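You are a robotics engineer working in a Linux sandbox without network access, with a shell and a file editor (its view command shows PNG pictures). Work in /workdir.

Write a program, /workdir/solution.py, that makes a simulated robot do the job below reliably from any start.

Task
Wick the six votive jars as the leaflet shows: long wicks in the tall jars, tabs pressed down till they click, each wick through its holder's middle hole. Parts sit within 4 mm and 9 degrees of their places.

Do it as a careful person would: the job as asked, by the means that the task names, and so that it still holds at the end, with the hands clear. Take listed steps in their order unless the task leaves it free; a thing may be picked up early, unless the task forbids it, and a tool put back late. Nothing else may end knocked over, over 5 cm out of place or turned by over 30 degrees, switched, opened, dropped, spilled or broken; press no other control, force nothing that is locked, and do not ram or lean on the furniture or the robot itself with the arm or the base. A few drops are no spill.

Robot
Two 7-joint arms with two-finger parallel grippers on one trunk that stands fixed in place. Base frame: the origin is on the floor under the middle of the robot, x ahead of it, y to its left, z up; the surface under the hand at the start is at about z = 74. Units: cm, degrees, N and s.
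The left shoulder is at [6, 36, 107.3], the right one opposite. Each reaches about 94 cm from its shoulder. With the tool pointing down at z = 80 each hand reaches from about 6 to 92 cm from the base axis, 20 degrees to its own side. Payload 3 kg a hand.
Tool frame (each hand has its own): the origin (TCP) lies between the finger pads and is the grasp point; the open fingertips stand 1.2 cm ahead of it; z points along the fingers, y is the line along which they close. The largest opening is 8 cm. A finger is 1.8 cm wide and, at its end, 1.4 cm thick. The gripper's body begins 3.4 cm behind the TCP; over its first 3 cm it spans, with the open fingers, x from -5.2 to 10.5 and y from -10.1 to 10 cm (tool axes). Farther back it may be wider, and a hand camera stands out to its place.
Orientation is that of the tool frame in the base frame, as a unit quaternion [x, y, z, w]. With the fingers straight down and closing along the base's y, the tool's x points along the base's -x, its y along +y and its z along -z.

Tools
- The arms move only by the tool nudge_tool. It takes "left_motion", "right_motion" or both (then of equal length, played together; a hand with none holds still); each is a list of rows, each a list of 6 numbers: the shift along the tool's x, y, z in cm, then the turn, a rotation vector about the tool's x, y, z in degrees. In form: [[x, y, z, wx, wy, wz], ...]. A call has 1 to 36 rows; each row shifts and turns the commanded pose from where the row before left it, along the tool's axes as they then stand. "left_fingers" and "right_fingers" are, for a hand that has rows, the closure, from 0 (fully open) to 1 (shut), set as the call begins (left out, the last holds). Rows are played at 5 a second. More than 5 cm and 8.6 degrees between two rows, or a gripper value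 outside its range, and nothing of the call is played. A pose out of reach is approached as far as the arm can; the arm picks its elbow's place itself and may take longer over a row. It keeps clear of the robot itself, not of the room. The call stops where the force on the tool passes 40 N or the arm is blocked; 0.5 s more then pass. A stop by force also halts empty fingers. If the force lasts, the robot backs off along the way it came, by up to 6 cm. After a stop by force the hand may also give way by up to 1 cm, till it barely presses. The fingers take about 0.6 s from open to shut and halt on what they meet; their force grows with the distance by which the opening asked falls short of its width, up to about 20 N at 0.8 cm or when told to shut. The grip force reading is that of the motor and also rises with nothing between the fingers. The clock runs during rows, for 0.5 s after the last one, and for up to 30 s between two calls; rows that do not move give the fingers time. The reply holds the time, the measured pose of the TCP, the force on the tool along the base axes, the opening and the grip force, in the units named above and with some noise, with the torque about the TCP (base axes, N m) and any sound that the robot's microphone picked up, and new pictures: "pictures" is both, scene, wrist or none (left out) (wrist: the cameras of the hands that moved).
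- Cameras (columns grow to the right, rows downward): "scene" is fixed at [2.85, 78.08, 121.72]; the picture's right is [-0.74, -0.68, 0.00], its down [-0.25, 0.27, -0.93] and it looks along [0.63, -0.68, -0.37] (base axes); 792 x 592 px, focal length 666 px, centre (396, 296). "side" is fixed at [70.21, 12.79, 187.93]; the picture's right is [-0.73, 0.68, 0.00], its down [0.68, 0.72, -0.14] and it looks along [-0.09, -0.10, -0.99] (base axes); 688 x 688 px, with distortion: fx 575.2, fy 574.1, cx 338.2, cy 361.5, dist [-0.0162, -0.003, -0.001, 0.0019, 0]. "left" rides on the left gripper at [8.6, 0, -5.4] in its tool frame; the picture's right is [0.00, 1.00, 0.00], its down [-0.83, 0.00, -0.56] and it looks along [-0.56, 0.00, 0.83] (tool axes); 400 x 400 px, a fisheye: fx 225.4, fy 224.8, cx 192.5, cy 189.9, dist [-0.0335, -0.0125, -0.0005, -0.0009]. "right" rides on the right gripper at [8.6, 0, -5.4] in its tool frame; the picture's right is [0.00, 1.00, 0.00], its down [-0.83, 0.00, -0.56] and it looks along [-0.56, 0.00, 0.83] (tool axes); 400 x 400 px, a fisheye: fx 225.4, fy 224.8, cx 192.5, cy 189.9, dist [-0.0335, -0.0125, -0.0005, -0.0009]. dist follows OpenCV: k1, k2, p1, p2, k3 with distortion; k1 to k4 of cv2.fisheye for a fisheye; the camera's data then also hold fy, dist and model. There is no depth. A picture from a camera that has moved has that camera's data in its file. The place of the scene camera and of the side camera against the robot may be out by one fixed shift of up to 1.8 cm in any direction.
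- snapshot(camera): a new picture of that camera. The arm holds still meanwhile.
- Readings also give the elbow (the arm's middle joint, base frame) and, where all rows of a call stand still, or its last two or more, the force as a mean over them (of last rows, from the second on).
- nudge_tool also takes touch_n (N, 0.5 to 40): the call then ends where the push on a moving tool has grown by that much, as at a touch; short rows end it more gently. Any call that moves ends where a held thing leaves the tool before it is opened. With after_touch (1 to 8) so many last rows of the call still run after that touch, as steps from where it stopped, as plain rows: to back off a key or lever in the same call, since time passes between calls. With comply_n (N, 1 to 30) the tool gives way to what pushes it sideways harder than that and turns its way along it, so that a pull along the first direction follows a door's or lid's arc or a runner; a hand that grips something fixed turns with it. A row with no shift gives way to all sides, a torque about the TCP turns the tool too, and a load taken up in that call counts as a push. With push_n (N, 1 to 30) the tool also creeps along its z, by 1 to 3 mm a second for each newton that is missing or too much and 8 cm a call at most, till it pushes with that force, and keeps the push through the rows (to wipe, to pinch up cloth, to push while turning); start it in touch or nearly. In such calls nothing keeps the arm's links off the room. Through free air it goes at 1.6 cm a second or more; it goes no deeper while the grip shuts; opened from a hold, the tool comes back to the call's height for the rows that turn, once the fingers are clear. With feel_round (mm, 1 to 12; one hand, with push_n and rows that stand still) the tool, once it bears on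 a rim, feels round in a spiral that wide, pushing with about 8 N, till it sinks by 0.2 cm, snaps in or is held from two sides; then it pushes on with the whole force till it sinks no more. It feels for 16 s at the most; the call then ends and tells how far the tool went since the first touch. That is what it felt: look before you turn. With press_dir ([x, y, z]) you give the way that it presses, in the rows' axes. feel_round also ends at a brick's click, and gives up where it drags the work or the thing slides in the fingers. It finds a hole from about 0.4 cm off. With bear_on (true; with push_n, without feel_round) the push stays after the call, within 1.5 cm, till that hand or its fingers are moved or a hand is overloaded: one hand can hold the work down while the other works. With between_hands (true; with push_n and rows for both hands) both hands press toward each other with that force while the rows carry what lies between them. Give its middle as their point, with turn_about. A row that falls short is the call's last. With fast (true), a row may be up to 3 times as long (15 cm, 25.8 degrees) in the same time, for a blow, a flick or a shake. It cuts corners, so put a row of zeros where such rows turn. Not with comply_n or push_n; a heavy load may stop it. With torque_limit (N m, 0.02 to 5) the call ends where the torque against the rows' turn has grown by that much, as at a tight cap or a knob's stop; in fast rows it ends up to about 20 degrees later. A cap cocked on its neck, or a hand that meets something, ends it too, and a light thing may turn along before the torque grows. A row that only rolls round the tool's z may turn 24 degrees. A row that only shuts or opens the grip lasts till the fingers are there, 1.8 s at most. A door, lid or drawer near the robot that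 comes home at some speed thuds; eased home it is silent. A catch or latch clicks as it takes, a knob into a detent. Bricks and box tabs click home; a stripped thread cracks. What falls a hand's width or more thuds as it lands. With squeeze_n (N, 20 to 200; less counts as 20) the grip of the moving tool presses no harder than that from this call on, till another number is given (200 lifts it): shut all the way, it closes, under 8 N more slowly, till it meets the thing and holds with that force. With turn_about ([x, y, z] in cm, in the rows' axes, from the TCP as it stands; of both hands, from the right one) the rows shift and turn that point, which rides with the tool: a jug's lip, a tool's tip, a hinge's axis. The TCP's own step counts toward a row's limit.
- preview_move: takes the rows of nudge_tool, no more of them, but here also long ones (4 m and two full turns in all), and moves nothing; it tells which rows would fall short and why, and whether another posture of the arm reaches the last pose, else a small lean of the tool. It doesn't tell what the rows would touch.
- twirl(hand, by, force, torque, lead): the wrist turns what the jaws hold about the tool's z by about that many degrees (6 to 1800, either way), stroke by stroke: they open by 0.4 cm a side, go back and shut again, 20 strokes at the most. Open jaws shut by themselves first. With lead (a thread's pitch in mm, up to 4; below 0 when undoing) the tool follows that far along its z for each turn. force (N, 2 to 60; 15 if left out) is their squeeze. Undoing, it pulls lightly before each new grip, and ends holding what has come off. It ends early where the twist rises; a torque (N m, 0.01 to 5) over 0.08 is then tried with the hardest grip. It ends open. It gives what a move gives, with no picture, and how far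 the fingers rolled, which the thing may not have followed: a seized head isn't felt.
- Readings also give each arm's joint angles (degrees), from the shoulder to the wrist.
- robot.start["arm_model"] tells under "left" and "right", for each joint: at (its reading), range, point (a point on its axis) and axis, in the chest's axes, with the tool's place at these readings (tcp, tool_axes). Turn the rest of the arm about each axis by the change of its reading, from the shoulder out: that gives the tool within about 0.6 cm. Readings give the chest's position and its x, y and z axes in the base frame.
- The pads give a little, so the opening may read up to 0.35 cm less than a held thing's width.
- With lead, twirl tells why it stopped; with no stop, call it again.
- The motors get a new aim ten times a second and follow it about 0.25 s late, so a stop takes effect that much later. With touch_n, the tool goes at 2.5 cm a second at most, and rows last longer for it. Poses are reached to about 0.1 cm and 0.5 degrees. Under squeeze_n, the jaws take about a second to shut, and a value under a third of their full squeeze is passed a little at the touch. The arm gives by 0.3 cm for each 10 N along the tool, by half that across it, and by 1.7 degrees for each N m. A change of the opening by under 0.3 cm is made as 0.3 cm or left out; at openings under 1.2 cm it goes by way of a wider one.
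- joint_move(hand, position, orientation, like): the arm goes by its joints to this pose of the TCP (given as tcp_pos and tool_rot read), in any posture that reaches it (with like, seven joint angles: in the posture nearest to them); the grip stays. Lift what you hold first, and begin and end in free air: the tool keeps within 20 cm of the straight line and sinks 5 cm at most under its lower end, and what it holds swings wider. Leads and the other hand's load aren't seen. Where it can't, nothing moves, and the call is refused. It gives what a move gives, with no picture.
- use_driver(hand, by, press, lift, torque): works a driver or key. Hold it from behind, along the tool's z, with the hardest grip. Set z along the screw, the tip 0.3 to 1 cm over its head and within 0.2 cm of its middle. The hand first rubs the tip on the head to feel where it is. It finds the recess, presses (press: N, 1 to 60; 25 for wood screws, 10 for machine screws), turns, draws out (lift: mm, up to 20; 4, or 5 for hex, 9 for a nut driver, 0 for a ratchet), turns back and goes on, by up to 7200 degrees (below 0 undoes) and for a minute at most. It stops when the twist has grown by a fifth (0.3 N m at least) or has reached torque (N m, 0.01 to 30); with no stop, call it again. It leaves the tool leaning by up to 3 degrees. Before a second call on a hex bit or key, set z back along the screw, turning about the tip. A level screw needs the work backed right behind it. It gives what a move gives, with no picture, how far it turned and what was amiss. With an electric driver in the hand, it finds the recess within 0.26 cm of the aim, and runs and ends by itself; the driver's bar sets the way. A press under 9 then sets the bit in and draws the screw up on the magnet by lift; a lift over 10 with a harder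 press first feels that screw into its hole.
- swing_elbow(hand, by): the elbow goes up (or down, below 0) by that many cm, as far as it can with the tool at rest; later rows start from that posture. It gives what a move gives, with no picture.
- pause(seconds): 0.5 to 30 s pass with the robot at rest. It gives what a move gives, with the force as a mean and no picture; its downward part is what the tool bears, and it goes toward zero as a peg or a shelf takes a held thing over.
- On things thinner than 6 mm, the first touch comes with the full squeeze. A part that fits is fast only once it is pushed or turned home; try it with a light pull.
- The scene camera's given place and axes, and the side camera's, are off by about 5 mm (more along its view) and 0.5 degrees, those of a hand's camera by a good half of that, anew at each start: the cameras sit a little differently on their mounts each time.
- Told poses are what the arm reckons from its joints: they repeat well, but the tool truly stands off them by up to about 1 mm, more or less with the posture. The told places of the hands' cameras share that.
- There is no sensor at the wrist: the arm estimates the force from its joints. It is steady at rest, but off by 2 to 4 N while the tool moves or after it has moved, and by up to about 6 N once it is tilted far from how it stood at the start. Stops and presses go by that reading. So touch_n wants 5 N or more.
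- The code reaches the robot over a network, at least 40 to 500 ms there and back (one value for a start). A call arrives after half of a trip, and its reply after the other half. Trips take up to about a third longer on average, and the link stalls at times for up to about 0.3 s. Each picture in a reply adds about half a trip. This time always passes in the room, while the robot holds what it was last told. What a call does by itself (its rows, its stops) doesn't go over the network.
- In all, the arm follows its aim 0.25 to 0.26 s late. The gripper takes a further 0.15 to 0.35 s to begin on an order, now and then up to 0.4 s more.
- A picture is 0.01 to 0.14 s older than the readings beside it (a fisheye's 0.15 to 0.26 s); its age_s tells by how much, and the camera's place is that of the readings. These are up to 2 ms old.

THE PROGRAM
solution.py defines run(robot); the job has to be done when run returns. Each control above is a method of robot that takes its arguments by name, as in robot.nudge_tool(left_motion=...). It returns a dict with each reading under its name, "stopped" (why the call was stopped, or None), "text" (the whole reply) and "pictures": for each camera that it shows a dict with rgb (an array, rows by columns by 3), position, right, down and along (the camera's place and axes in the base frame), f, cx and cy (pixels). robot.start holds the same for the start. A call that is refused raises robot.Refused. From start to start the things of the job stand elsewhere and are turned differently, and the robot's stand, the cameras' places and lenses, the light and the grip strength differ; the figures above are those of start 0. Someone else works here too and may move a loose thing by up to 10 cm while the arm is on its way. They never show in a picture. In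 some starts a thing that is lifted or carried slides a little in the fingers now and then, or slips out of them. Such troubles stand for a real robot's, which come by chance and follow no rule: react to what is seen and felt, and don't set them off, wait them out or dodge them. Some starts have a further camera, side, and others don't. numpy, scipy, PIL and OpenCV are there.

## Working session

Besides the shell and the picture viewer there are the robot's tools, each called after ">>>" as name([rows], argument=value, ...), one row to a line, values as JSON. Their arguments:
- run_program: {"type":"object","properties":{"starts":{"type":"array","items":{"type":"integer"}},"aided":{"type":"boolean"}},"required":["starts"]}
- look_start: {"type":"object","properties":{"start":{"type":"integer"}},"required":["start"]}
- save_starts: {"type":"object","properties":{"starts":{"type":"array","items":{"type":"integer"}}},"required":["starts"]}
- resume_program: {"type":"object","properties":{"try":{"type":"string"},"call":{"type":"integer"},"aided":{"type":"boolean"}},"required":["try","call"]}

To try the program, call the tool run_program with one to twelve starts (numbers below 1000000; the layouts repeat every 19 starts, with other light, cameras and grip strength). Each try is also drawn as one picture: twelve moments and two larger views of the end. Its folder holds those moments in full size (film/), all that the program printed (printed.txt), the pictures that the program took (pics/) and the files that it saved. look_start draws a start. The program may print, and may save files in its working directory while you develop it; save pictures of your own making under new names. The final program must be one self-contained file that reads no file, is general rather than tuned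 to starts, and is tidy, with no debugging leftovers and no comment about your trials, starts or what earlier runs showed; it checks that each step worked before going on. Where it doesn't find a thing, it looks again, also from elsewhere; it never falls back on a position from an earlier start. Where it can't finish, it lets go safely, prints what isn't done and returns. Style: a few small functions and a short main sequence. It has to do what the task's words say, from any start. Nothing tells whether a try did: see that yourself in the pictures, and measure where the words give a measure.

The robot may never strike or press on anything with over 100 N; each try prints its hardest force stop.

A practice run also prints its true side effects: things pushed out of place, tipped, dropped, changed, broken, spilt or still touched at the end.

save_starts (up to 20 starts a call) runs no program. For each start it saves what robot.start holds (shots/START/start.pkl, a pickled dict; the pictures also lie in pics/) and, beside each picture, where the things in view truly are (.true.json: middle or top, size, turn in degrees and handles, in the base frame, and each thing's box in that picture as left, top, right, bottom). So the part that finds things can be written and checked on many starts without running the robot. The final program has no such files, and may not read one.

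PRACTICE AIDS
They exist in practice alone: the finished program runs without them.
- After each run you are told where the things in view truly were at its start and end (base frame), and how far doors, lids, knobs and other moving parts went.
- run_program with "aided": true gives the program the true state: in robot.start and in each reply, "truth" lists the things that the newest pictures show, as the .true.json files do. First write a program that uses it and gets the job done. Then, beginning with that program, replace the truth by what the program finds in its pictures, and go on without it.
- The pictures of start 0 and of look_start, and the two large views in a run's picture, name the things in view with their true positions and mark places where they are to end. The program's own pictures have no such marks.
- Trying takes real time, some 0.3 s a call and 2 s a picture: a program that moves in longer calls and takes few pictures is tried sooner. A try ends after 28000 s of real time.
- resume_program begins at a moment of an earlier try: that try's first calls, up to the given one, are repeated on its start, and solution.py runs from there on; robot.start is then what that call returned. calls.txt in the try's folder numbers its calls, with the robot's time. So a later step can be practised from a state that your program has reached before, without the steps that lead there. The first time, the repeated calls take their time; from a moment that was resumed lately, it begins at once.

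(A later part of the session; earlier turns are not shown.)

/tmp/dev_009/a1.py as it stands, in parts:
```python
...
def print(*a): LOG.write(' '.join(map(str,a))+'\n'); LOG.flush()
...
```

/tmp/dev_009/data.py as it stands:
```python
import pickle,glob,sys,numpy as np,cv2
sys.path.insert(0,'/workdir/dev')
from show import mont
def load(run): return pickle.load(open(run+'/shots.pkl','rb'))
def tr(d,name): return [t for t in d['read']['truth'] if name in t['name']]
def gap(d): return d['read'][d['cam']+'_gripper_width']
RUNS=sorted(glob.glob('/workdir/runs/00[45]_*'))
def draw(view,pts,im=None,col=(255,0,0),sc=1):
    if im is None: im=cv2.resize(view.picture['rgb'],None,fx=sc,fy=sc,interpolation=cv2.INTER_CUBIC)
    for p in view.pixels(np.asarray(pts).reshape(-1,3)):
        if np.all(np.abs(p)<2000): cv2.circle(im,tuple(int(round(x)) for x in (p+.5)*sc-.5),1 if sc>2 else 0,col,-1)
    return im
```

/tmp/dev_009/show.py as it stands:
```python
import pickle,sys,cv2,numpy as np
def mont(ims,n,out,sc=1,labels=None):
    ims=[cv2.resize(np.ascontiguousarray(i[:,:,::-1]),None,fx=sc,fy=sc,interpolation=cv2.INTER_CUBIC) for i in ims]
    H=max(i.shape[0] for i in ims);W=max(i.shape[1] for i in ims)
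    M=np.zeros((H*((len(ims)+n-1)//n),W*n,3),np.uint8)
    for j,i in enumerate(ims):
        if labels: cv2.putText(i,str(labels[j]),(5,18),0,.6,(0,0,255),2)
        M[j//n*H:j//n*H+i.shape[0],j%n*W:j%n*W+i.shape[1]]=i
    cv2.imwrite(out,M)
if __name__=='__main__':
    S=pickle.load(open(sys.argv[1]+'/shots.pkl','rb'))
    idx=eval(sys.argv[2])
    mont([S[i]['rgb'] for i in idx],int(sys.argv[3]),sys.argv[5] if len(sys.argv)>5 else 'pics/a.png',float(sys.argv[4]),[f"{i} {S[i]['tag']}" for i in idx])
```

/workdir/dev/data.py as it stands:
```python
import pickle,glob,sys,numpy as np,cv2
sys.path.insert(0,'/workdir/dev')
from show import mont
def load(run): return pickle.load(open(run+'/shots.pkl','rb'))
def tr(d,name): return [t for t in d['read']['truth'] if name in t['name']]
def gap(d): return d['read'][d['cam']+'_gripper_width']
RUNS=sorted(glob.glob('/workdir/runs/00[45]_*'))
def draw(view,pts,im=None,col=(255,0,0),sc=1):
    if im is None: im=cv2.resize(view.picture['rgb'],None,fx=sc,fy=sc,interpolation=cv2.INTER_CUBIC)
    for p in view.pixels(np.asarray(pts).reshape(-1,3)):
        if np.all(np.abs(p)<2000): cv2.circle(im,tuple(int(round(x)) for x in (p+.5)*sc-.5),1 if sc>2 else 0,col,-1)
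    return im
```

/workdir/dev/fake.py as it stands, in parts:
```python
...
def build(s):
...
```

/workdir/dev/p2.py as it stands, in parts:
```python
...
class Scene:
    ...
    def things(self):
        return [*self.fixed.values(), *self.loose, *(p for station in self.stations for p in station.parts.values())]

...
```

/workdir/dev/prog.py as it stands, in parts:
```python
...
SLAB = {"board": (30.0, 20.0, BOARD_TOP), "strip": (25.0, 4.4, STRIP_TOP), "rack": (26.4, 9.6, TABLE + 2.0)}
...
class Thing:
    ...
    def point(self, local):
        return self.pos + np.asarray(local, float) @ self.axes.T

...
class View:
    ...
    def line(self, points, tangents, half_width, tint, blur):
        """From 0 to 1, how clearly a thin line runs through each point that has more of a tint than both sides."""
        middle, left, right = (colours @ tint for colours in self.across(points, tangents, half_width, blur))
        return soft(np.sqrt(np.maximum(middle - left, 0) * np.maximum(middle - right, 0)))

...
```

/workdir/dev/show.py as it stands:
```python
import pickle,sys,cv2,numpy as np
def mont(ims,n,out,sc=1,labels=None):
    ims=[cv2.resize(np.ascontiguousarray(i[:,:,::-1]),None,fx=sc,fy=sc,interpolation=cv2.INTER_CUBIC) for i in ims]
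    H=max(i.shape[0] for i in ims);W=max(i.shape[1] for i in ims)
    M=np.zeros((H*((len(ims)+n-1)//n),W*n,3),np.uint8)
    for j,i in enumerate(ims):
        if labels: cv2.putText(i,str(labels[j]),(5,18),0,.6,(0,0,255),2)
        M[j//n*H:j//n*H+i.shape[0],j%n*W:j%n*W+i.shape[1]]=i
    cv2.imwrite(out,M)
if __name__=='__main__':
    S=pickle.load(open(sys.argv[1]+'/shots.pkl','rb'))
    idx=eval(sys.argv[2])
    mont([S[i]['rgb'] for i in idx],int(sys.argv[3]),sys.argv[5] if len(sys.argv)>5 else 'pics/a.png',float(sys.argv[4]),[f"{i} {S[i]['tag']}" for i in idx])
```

```bash
cd /workdir/dev && cat harness.py mk.sh ed.py rep.sh ev.sh ts.sh t_search.py fake.py
```

```text
# ================= development harness (not part of the final program)
import pickle as _pk, sys as _sys, time as _time, traceback as _tb
np.set_printoptions(precision=2, suppress=True, linewidth=220)
_LOG = open("log.txt", "w"); _SH = []; _ST = {"truth": None, "clock": 0, "calls": 0, "t0": _time.time()}
def log(*a):
    _LOG.write(f"{_ST['clock']:6.1f} #{_ST['calls']} " + " ".join(map(str, a)) + "\n"); _LOG.flush()
def _name(kind):
    return {"tall jar": "tall", "short jar": "short votive", "long wick": "long", "short wick": "short wick", "holder": "holder", "board": "board"}.get(kind, "?")
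def _true(part):
    T = [t for t in _ST["truth"] or [] if _name(part.kind) in t["name"]]
    return min(T, key=lambda t: np.linalg.norm(np.array(t["centre"]) - _mid(part))) if T else None
def _mid(p):
    return p.point([0, 0, -1.1]) if p.kind == "board" else middle(p)
def D(p):
    if p is None: return "None"
    s = f"<{p.kind} {_mid(p)} y{p.yaw:.0f} l{p.lean:.0f} s{p.score:.2f}"
    t = _true(p)
    if t:
        s += f" | err {_mid(p) - t['centre']}"
        if not is_round(p): s += f" dy{wrap(p.yaw - t['yaw'], 180):.0f}"
        if t["tilt"] or p.lean > 1: s += f" tilt{t['tilt']}"
    return s + ">"
class _Proxy:
    def __init__(s, robot):
        s.r, s.start, s.Refused = robot, robot.start, robot.Refused
        _ST["truth"] = robot.start.get("truth")
    def __getattr__(s, name):
        f = getattr(s.r, name)
        def call(**k):
            _ST["calls"] += 1
            if _ST["calls"] > OPT.get("calls", 900) or _time.time() - _ST["t0"] > OPT.get("wall", 2100): raise KeyboardInterrupt("cap")
            m = [n for n in ("left", "right") if n + "_motion" in k]
            if name == "nudge_tool" and _ST.get("drop") is not None and "touch_n" not in k and any(any(r) for r in k[m[0] + "_motion"]):
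                rows = k[m[0] + "_motion"]
                if len(rows) > _ST["drop"]:
                    n = _ST["drop"]; _ST["drop"] = None; log("   DROP")
                    if n: f(**{m[0] + "_motion": rows[:n]})
                    w = _ST["reply"][m[0] + "_gripper_width"]
                    f(**{m[0] + "_motion": [[0] * 3 + list(_RNG.normal(0, 2, 3))] + [[0] * 6] * 3, m[0] + "_fingers": max(0, 1 - (w + 1.6) / 8)})
                    r = f(**{m[0] + "_motion": [[0, 0, -1, 0, 0, 0]] * 2 + [[0] * 6] * 3})
                    r = f(**{m[0] + "_motion": [[0] * 6] * 4, m[0] + "_fingers": 1})
                    r["stopped"] = "the held thing left the tool"; _ST["reply"] = r
                    if r.get("truth"): _ST["truth"] = r["truth"]
                    return r
                _ST["drop"] -= len(rows)
            r = f(**k)
            if name == "preview_move":
                if "fall short" in r["text"]: log("   preview short", r["text"][:400].replace("\n", " | "))
                return r
            _ST["clock"] = r.get("clock", _ST["clock"]); _ST["reply"] = r
            if r.get("truth"):
                if _ST["truth"] and len(r["truth"]) != 16: log("   truth has", len(r["truth"]))
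                _ST["truth"] = r["truth"]
            ex = [l for l in r["text"].split("\n") if not l.startswith(("left", "right", "chest", "clock", "stopped in row", "truth", "stops so far"))]
            if "out of reach" in r["text"]: ex += [l for l in r["text"].split("\n") if "out of reach" in l]
            if ex or (r["stopped"] and "as much as was asked" not in r["stopped"]): log("   !!", [e[:200] for e in ex], (r["stopped"] or "")[:90])
            return r
        return call
_RNG = np.random.default_rng(int(_time.time() * 1e6) % 2 ** 31)
def _arm_drop(g):
    kind = family(g.part.kind); share = OPT.get("drops", {}).get(kind, 0)
    if not g.part.stray and g.part.lean < 6 and _RNG.random() < share and _ST.setdefault("drops", 0) < OPT.get("most", 6):
        _ST["drop"] = int(_RNG.integers(2, 9)); _ST["drops"] += 1
def _wrap(owner, name, before=None, after=None):
    get = (lambda: globals()[name]) if owner is None else (lambda: getattr(owner, name))
    f = get()
    def g(*a, **k):
        if before: before(*a, **k)
        r = f(*a, **k)
        if after: after(r, *a, **k)
        return r
    if owner is None: globals()[name] = g
    else: setattr(owner, name, g)
    for key, v in list(FITTING.items()):
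        if v is f: FITTING[key] = g
def _caller():
    return "/".join(f.name for f in _tb.extract_stack()[:-3] if f.name not in ("g", "run", "<module>", "supply", "<listcomp>", "call") and "solution" in f.filename)
def _shot(v, arm, *a):
    d = dict(v.picture); d.update(tag=_caller(), cam=arm.name, mount=arm.mount.copy(), gap=arm.gap, call=_ST["calls"], aim=arm.aim.copy(), scene=_ST.get("scene"),
                                  read={a: b for a, b in _ST["reply"].items() if a not in ("pictures", "text")})
    _SH.append(d); log("   shot", len(_SH) - 1, arm.name, arm.aim, d["tag"])
_wrap(Arm, "look_from", after=_shot)
_wrap(None, "confirm", after=lambda r, v, t, *a: log("   confirm", D(t), "->", D(r)))
_wrap(None, "calibrate", after=lambda r, v, rack: log("calibrate", r, len(v), v[0].mount[:3], np.degrees(v[0].mount[3:])))
_wrap(None, "map_table", after=lambda r, sc, v: log("map", r, *("\n      " + D(t) for t in sc.things()[1:] if t.kind in LENGTH or t.kind == "board")))
_wrap(None, "take_stock", after=lambda r, arms, sc: log("stock", *("\n      " + D(t) for t in sc.things()[1:] if t.kind in LENGTH or t.kind in ("board", "holder"))))
_wrap(None, "pick", before=lambda g: log("PICK", g.arm.name, D(g.part), g.spot, g.pose, "gap", round(g.gap, 2), "cost", round(g.cost, 1)),
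      after=lambda r, g: (log("   got", round(g.arm.gap, 2), D(g.arm.held())), _arm_drop(g)))
_wrap(None, "check_load", before=lambda a, v: _ST.update(b=D(a.held())), after=lambda r, a, v: log("   load", _ST["b"], "->", D(a.held())))
_wrap(None, "search", before=lambda a, sc, p: (_ST.update(n=len(sc.loose), scene=_dump(sc, p)), log("SEARCH", p.kind, middle(p), [(t["centre"], t["yaw"], t["tilt"]) for t in _ST["truth"] or [] if _name(p.kind) in t["name"] and np.linalg.norm(t["centre"] - middle(p)) < 25])),
      after=lambda r, a, sc, p: (_ST.update(scene=None), log("SEARCHED", D(sc.loose[-1]) if len(sc.loose) > _ST["n"] else "nothing")))
def _dump(sc, lost):
    t = lambda p: (p.kind, p.pos, p.axes)
    return dict(fixed={k: t(v) for k, v in sc.fixed.items()}, parts=[t(p) for p in sc.things()[len(sc.fixed):]], top=sc.top, lost=t(lost), id=_ST["calls"])
_wrap(None, "likeliest", after=lambda r, *a: log("   likeliest", *("\n        " + D(p) for p in r[:3])))
_wrap(None, "set_down", before=lambda a, g, y: log("SETDOWN", D(g), round(y)))
_wrap(Arm, "lower", after=lambda r, a, h, *x: log("   lower left", round(a.pos[2] - h, 2), np.array(a.reply[a.name + "_wrist_force"]), D(a.held()) if a.load else ""))
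_wrap(Arm, "push_down", after=lambda r, a, *x, **k: log("   pushed", x, k, a.pos, a.heard))
for _n in ("seat_jar", "press_wick", "thread_holder"):
    _wrap(None, _n, before=lambda a, st, y: _ST.update(drop=_ST.get("drop")), after=lambda r, a, st, *x, _n=_n: (_ST.update(drop=None), log("DONE", _n)))
_wrap(None, "measure_board", after=lambda r, a: log("board", D(a.scene.fixed["board"])))
def note(s): log("SETBACK", s); print("SB", str(s)[:28])
def verdict():
    T = _ST["truth"]
    if not T: return
    b = [t for t in T if "board" in t["name"]][0]; B = Thing("board", np.array(b["centre"]), turned(b["yaw"])); bad = []
    P = B.point(POCKETS)
    for t in T:
        c = np.array(t["centre"]); off = apart(P, c).min(); n = t["name"]
        ok = "board" in n or (off < 0.4 and t["tilt"] < 4 and (
            abs(c[2] - 78.9) < .15 if "tall" in n else abs(c[2] - 77.7) < .15 if "short votive" in n else abs(c[2] - 80.5) < .06 if "long" in n
            else min(abs(c[2] - 82.5), abs(c[2] - 80.1)) < .15 and abs(wrap(t["yaw"] - b["yaw"] - 90, 180)) < 6))
        if not ok: bad.append((n, t["centre"], round(off, 2), t["yaw"], t["tilt"]))
    log("VERDICT", bad); print("VERDICT", len(bad), "bad; calls", _ST["calls"], "clock", round(_ST["clock"]))
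_run = run
def run(robot):
    try:
        _run(_Proxy(robot))
    except BaseException:
        log(_tb.format_exc()); print("CRASH", _tb.format_exc()[-300:])
    finally:
        verdict(); log("real", round(_time.time() - _ST["t0"]), "cpu", round(_time.process_time()))
        _pk.dump(_SH, open("shots.pkl", "wb"))
#!/bin/bash
# mk.sh final | mk.sh "OPTIONS dict"
cd /workdir
cat dev/p1.py dev/p2.py dev/p3.py > dev/prog.py
if [ "$1" == final ]; then cp dev/prog.py solution.py; else (cat dev/prog.py; echo; echo "OPT = dict($1)"; cat dev/harness.py) > solution.py; fi
python -c "import ast;ast.parse(open('/workdir/solution.py').read())"
class F:
    def __init__(s,name): s.n='/workdir/dev/'+name; s.p=open(s.n).read()
    def sub(s,a,b,n=1):
        assert s.p.count(a)==n,(s.p.count(a),a)
        s.p=s.p.replace(a,b); return s
    def span(s,a,b,new):
        i=s.p.index(a); j=s.p.index(b,i) if b else len(s.p); s.p=s.p[:i]+new+s.p[j:]; return s
    def __enter__(s): return s
    def __exit__(s,t,*a):
        if t is None: open(s.n,'w').write(s.p)
#!/bin/bash
# rep.sh NNN : short report
for r in /workdir/runs/$1_*; do echo "== $(basename $r) $(tail -1 $r/log.txt)"; grep -E "SETBACK|SEARCH|VERDICT|Error|Interrupt|SETDOWN|preview|DROP|!!" $r/log.txt | grep -v "heard: snap" | cut -c1-${3:-210} | head -${2:-10}; done
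#!/bin/bash
# ev.sh RUN : events
grep -E "DROP|SEARCHED|SETBACK|SETDOWN|VERDICT|PICK|DONE" /workdir/runs/$1/log.txt | grep -v "stops so far" | sed -E 's/ +/ /g' | awk '/PICK/{p=$0; if(t){print; next}} /DONE/{if(t)print; t=0; next} /DROP/{if(!t)print p; t=1; next} /SETBACK a part slipped/{t=1; print $1,$2,"slip"; next} /PICK/{next} {t=1; print}' | cut -c1-${2:-175}
cd /workdir; export OMP_NUM_THREADS=1; python dev/t_search.py "$1" 0 > /tmp/s0 2>&1 & python dev/t_search.py "$1" 1 > /tmp/s1 2>&1; wait; cat /tmp/s0 /tmp/s1 | sort
import sys,glob,re,time; sys.path.insert(0,'dev')
from data import *
from prog import *
np.set_printoptions(precision=1,suppress=True)
def scene_of(c):
    sc=Scene(); d=c['scene']; sc.fixed={k:Thing(*v) for k,v in d['fixed'].items()}; sc.loose=[Thing(*p) for p in d['parts']]; sc.top=d['top']
    return sc,Thing(*d['lost'])
NAME={"tall jar":"tall","short jar":"short votive","long wick":"long","holder":"holder"}
def truth_of(c,sc,lost):
    T=[t for t in c['views'][0]['read']['truth'] if NAME.get(lost.kind,'?') in t['name']]
    K=[middle(p) for p in sc.loose if p.kind==lost.kind]
    return max(T,key=lambda t:min([np.linalg.norm(k-t['centre']) for k in K],default=0)) if T else None
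def show(p,t):
    return f"s{p.score:.2f} l{p.lean:.0f} "+(f"e{np.linalg.norm(middle(p)-t['centre']):.1f}/{middle(p)[2]-t['centre'][2]:.1f}" if t else str(middle(p)))
if __name__=='__main__':
  C=[c for c in pickle.load(open('/tmp/cases.pkl','rb')) if sys.argv[1] in c['scene']['lost'][0]]
  for c in C[int(sys.argv[2])::2]:
    sc,lost=scene_of(c); t=truth_of(c,sc,lost); t0=time.process_time()
    V=[View(d,d['mount'],d['gap']) for d in c['views']]
    V=unexplained(V,sc,lost.kind)
    g=sweep(V,sc,lost.kind,sc.perches(at_height(middle(lost),BOARD_TOP),17)); t1=time.process_time()
    P=likeliest(V,sc,g)
    W=unexplained([View(d,d['mount'],d['gap']) for d in c['close']],sc,lost.kind)
    Q=[likeliest(W,sc,look_alikes(p))[:1] for p in P[:2]] if W else []
    print(c['name'][9:].ljust(8),t and (t['centre'][2],t['tilt']),f'{t1-t0:.0f}+{time.process_time()-t1:.0f}s',' | '.join(show(p,t) for p in P[:2]),'==>',' | '.join(show(q[0],t) for q in Q if q),flush=True)
"""kinematic fake: planning test on all layouts"""
import sys,pickle,json,glob,time; sys.path.insert(0,'/workdir/dev')
import prog as P, numpy as np
from scipy.spatial.transform import Rotation as R
np.set_printoptions(precision=1,suppress=True,linewidth=200)
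MAPS=pickle.load(open('/tmp/maps.pkl','rb'))
class Fake:
    Refused=RuntimeError
    def __init__(s,start):
        s.start=start; s.pos={n:np.array(start[n+'_tcp_pos']) for n in('left','right')}; s.ax={n:R.from_quat(start[n+'_tool_rot']).as_matrix() for n in s.pos}
        s.gap={n:8. for n in s.pos}; s.calls=0; s.rows=0; s.warn=[]; s.arms={}
    def run(s,n,rows):
        pos,ax,short=s.pos[n].copy(),s.ax[n].copy(),False; arm=s.arms[n]
        for r in rows:
            pos=pos+ax@r[:3]; ax=ax@R.from_rotvec(r[3:],degrees=True).as_matrix()
            pose=np.r_[pos,P.heading(ax[:,1])-90,np.degrees(np.arctan2(-ax[2,0],-ax[2,2]))][None]
            st=arm.stretch(pose)[0]
            if st>70.5 or st<22.5: short=(round(st,1),pose[0])
        return pos,ax,short
    def preview_move(s,**k):
        n=[n for n in s.pos if n+'_motion' in k][0]; s.calls+=1
        assert len(k[n+'_motion'])<=36
        return {'text':''}
    def nudge_tool(s,**k):
        n=[n for n in s.pos if n+'_motion' in k][0]; s.calls+=1; s.rows+=len(k[n+'_motion'])
        for r in k[n+'_motion']: assert np.linalg.norm(r[:3])<=5 and np.linalg.norm(r[3:])<=8.6,r
        s.pos[n],s.ax[n],short=s.run(n,k[n+'_motion'])
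        if short: s.warn.append((n,short))
        if n+'_fingers' in k: s.gap[n]=8*(1-k[n+'_fingers']) or s.width
        d={'stopped':None,'text':'','heard':'snap','pictures':{'left':None,'right':None}}
        for m in s.pos: d.update({m+'_tcp_pos':s.pos[m],m+'_tool_rot':R.from_matrix(s.ax[m]).as_quat(),m+'_gripper_width':s.gap[m]})
        return d
def truth(s):
    T={}
    for f in glob.glob(f'/workdir/shots/{s}/pics/*.true.json'):
        for t in json.load(open(f))['things']: T[(t['name'],tuple(t['centre']))]=t
    return list(T.values())
def build(s):
    T=truth(s); sc=P.Scene(); g=lambda n:[t for t in T if n in t['name']]
    b=g('board')[0]; board=P.Thing('board',P.at_height(b['centre'],76.2),P.turned(b['yaw']))
    H=np.array([t['centre'] for t in g('holder')]); rack=P.Thing('rack',P.at_height(H.mean(0),76),P.turned(g('holder')[0]['yaw']+90))
    W=np.array(sorted((t['centre'] for t in g('long')),key=lambda c:-c[1])); u=P.unit(W[-1]-W[0]); u[2]=0
    strip=P.Thing('strip',P.at_height(W[0]+10*u,76),P.turned(P.heading(u)))
    if s in MAPS: leaf=P.Thing(*MAPS[s][0]['leaflet']); sc.top=MAPS[s][1]
    else:
        leaf=P.Thing('leaflet',board.pos+[31,0,11.1],P.turned(0,60)); d=P.FIELD-board.pos; sc.top=(abs(d[...,0]-15)<35)&(abs(d[...,1])<65)
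    sc.fixed.update(board=board,rack=rack,strip=strip,leaflet=leaf)
    jars=[P.Thing(k,P.at_height(t['centre'],74+P.LENGTH[k]),np.eye(3)) for k,n in(('tall jar','tall'),('short jar','short votive')) for t in g(n)]
    wicks=[P.Thing(k,P.at_height(W[0]+4*i*u,75+P.LENGTH[k]),np.eye(3)) for i in range(6) for k in ['long wick' if i<3 else 'short wick']]
    sc.loose=sorted(jars,key=lambda j:P.apart(j.pos,board.pos))+sorted(wicks+[P.holder_in_slot(rack,x) for x in P.RACK_SLOTS],key=lambda p:-P.apart(p.pos,[6,36]))
    sc.stations=P.stations_of(board)
    rb=Fake(pickle.load(open(f'/workdir/shots/{s}/start.pkl','rb')))
    arms=l,r=P.Arm(rb,'left',sc),P.Arm(rb,'right',sc); l.other,r.other=r,l; rb.arms={'left':l,'right':r}
    return rb,arms,sc
LOG=[]
P.View=lambda *a:None
P.confirm=lambda v,t,*a:t
P.check_load=lambda *a:None
_pick=P.pick
def pick(g):
    g.arm.robot.width=g.width; LOG.append(f"{g.arm.name[0].upper()}{g.pose[3]:.0f}"+(f"/{g.pose[4]:.0f}" if g.pose[4] else '')+(f"[{g.spot[0] or g.spot[2]}]" if g.spot!=P.HANDLING[P.family(g.part.kind)].spots[0][0] else '')); _pick(g)
P.pick=pick
for k,f in list(P.FITTING.items()):
    P.FITTING[k]=lambda a,st,y,f=f:(LOG.append(LOG.pop()+f">{y:.0f}"),f(a,st,y))
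_sd=P.set_down
def set_down(a,rest,y):
    LOG.append(f"DOWN{P.middle(rest)[:2]}l{rest.lean:.0f}t{P.pose_for(a.load,rest,y)[4]:.0f}"); _sd(a,rest,y)
    if rest.kind=='holder' and 45<rest.lean<90: a.scene.loose[-1]=P.resting('holder',P.middle(rest),P.turned(rest.yaw),74)
P.set_down=set_down
P.note=lambda s:LOG.append(f"SB({s})")
if __name__=='__main__':
  for s in map(int,sys.argv[1:]) if sys.argv[1:] else range(19):
    rb,arms,sc=build(s); LOG.clear(); t=time.time()
    for p in P.SURVEY[0]+P.SURVEY[1]: arms[0 if p[1]>0 else 1].travel(np.array([*p[:2],104,p[2],-20]))
    P.assemble(arms,sc); P.withdraw(arms)
    print(s,'left',sum(3-len(st.parts) for st in sc.stations),f'{time.time()-t:.0f}s',' '.join(l for i,l in enumerate(LOG) if i>5 or '/' in l or '>' not in l),'WARN' if rb.warn else '',*rb.warn[:3])
```

```bash
cd /workdir && ls; ls /tmp/*.pkl; cat > /tmp/lay.py <<'E'
import sys; sys.path.insert(0,'/workdir/dev')
import fake as F, prog as P, numpy as np, cv2
ims=[]
for s in range(19):
    rb,arms,sc=F.build(s)
    im=np.full((300,380,3),255,np.uint8)
    px=lambda p:(int((95-p[1])*2.5),int((115-p[0])*2.5))
    for t in sc.things()[1:]:
        if t.kind in P.SLAB:
            l,w,_=P.SLAB[t.kind]; c=t.point(np.array([[1,1,0],[-1,1,0],[-1,-1,0],[1,-1,0]])*[l/2,w/2,0])
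            cv2.polylines(im,[np.array([px(p) for p in c])],True,{'board':(0,90,160),'strip':(0,160,0),'rack':(90,90,90)}[t.kind],1)
        elif 'jar' in t.kind: cv2.circle(im,px(t.pos),7,(0,120,255) if 'tall' in t.kind else (255,100,0),1)
        elif 'wick' in t.kind: cv2.circle(im,px(t.pos),2,(0,0,255) if 'long' in t.kind else (255,0,0),-1)
        elif t.kind=='leaflet': cv2.line(im,px(t.point([-15,21,0])),px(t.point([-15,-21,0])),(0,0,0),2)
    for i,st in enumerate(sc.stations): cv2.putText(im,str(i),px(sc.fixed['board'].point(st.pocket)+[-2,2,0]),0,0.4,(0,0,0))
    for a in arms: cv2.circle(im,px(a.shoulder),4,(0,0,0),-1)
    cv2.putText(im,str(s),(5,20),0,0.7,(0,0,0)); cv2.rectangle(im,(0,0),(379,299),(200,200,200)); ims.append(im)
ims.append(ims[0]*0+255)
cv2.imwrite('/tmp/lay.png',np.vstack([np.hstack(ims[i:i+5]) for i in range(0,20,5)]))
E
dev/mk.sh final; python /tmp/lay.py
```

```text
dev
mont.py
pics
runs
shots
solution.py
start0
tr.py
/tmp/cases.pkl
/tmp/maps.pkl
```

View /tmp/lay.png

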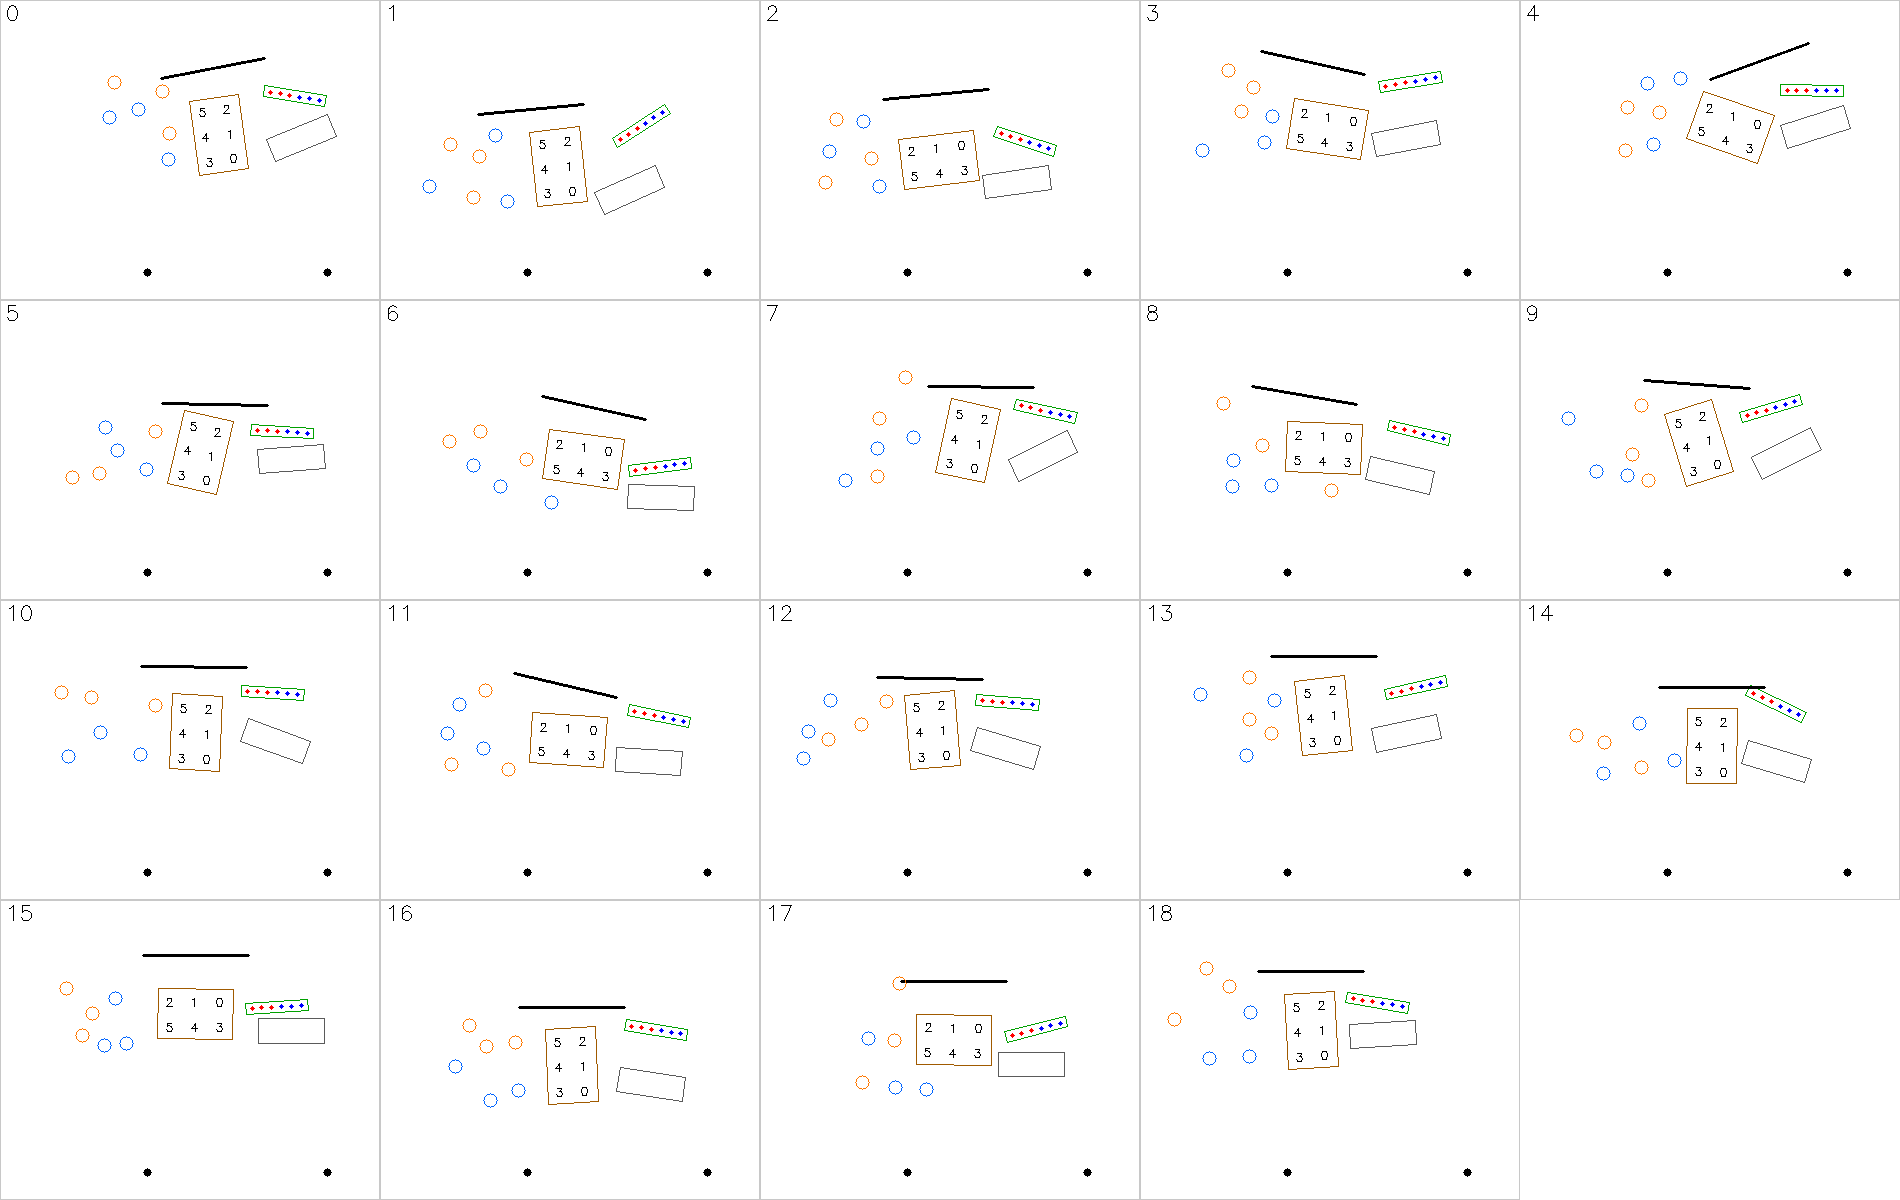

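```bash
cd /workdir && cat dev/t_drops.py | head -30; ls runs | cut -c1-3 | uniq -c; python dev/t_drops.py 011 2>&1 | cut -c1-170 | head -70
```

```text
import sys,glob,re; sys.path.insert(0,'dev')
from data import *
from prog import *
np.set_printoptions(precision=1,suppress=True)
for r in sorted(glob.glob('runs/%s_*'%sys.argv[1])):
    S=load(r); L=open(r+'/log.txt').read().split('\n'); last=None
    for i,l in enumerate(L):
        if ' PICK ' in l: last=l; pc=int(re.search(r'#(\d+)',l)[1]); ind=False
        if 'DROP' in l: ind=True
        if 'slipped out' in l:
            c=int(re.search(r'#(\d+)',l)[1]); kind=re.search(r'<([a-z ]+) \[',last)[1]
            if kind!='holder' and ind: continue
            a=[d for d in S if d['call']<c][-1]; a0=[d for d in S if d['call']>pc][0]; b=[d for d in S if d['call']>c][0]
            A,B=a0['read']['truth'],b['read']['truth']
            ch=[f"{np.array(x['centre'])}->{np.array(y['centre'])} y{y['yaw']-x['yaw']:.0f} t{y['tilt']}" for x,y in zip(A,B) if np.linalg.norm(np.array(x['centre'])-y['centre'])>.25]
            print(r[9:],c,kind,'induced' if ind else 'REAL',*ch)
      1 002
      1 003
      4 004
      8 005
      2 006
      1 007
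      1 008
     12 009
     12 010
     12 011
start16 490 holder induced [ 39.6 -24.1  76.5]->[ 39.4 -22.6  76.5] y4 t0
start19 855 holder induced [ 55.7 -15.7  76.5]->[58.9 -9.6 74.5] y12 t0
start20 239 long wick REAL
start20 420 holder induced [36.4  0.9 76.5]->[38.6  4.  75.7] y1 t3
start21 343 holder induced
start21 406 holder induced [42.4 -9.9 76.5]->[43.7  4.6 75.7] y4 t0
start22 300 holder induced [59.2 -9.3 76.5]->[59.  -9.5 76.5] y1 t0
start22 385 holder induced
start24 836 holder induced [ 52.2 -32.2  76.5]->[ 51.1 -27.9  76.8] y5 t5
start24 937 holder REAL [ 50.7 -10.8  76.5]->[51.6 -8.1 75.4] y99 t163 [ 51.  -15.1  76.5]->[ 52.1 -14.7  76.7] y20 t7 [ 51.3 -19.4  76.5]->[ 52.6 -18.2  76.5] y-18 t0 [ 
start25 105 tall jar REAL [60.2 62.3 77.9]->[59.2 41.5 77.9] y-17 t0
start25 338 holder induced [ 36.1 -10.9  76.5]->[ 35.8 -10.8  76.5] y0 t0 [ 36.  -19.5  76.5]->[ 39.9 -12.8  76. ] y11 t21
start27 93 tall jar REAL [64.9 43.4 77.9]->[65.1 43.6 77.9] y-2 t0
start27 474 holder induced [46.3 -2.7 76.5]->[50.5  5.2 74.5] y8 t180
start27 514 holder induced [ 44.3 -11.1  76.5]->[48.4 -1.7 75.6] y4 t2
start27 558 holder REAL [48.4 -1.7 75.6]->[56.7 -0.1 74.5] y40 t0
start28 454 holder induced [50.7 -5.8 76.5]->[52.1 -0.2 75.7] y-14 t0
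start30 308 long wick REAL
start30 628 holder induced [ 49.8 -23.2  76.5]->[ 54.6 -13.   76. ] y-9 t20
```

```bash
cd /workdir && cat dev/data.py dev/mkcases.py; cat > /tmp/v.py <<'E'
import sys,pickle; sys.path.insert(0,'dev')
import numpy as np,cv2
C=[c for c in pickle.load(open('/tmp/cases.pkl','rb')) if c['scene']['lost'][0]=='holder']
print([c['name'][9:] for c in C])
ims=[]
for c in C:
    if any(k in c['name'] for k in ('20#42','28#45','25#338')):
        ims.append(np.hstack([cv2.resize(d['rgb'][40:300,60:330,::-1],None,fx=2,fy=2,interpolation=cv2.INTER_CUBIC) for d in (c['close'] or c['views'])[:3]]))
w=min(i.shape[1] for i in ims)
cv2.imwrite('/tmp/v.png',np.vstack([i[:,:w] for i in ims]))
E
python /tmp/v.py
```

```text
import pickle,glob,sys,numpy as np,cv2
sys.path.insert(0,'/workdir/dev')
from show import mont
def load(run): return pickle.load(open(run+'/shots.pkl','rb'))
def tr(d,name): return [t for t in d['read']['truth'] if name in t['name']]
def gap(d): return d['read'][d['cam']+'_gripper_width']
RUNS=sorted(glob.glob('/workdir/runs/00[45]_*'))
def draw(view,pts,im=None,col=(255,0,0),sc=1):
    if im is None: im=cv2.resize(view.picture['rgb'],None,fx=sc,fy=sc,interpolation=cv2.INTER_CUBIC)
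    for p in view.pixels(np.asarray(pts).reshape(-1,3)):
        if np.all(np.abs(p)<2000): cv2.circle(im,tuple(int(round(x)) for x in (p+.5)*sc-.5),1 if sc>2 else 0,col,-1)
    return im
import sys,glob,re; sys.path.insert(0,'dev')
from data import *
C=[]
for r in sorted(glob.glob('runs/01[1-9]_*')):
    S=load(r); L=open(r+'/log.txt').read().split('\n')
    fresh=[int(re.search(r'#(\d+)',l)[1]) for l in L if 'slipped out' in l]
    for c in fresh:
        D=[d for d in S if d['scene'] and d['scene']['id']==c]
        first=[d for d in D[:3] if 'examine' not in d['tag']]
        if first: C.append(dict(name=r[5:]+f'#{c}',views=[{k:v for k,v in d.items() if k!='scene'} for d in first],scene=first[0]['scene'],
                                close=[{k:v for k,v in d.items() if k!='scene'} for d in D[len(first):len(first)+3] if 'examine' in d['tag']]))
pickle.dump(C,open('/tmp/cases.pkl','wb')); print(len(C))
['16#490', '19#855', '20#420', '21#343', '21#406', '22#300', '22#385', '24#836', '24#937', '25#338', '27#474', '27#514', '27#558', '28#454', '30#628']
```

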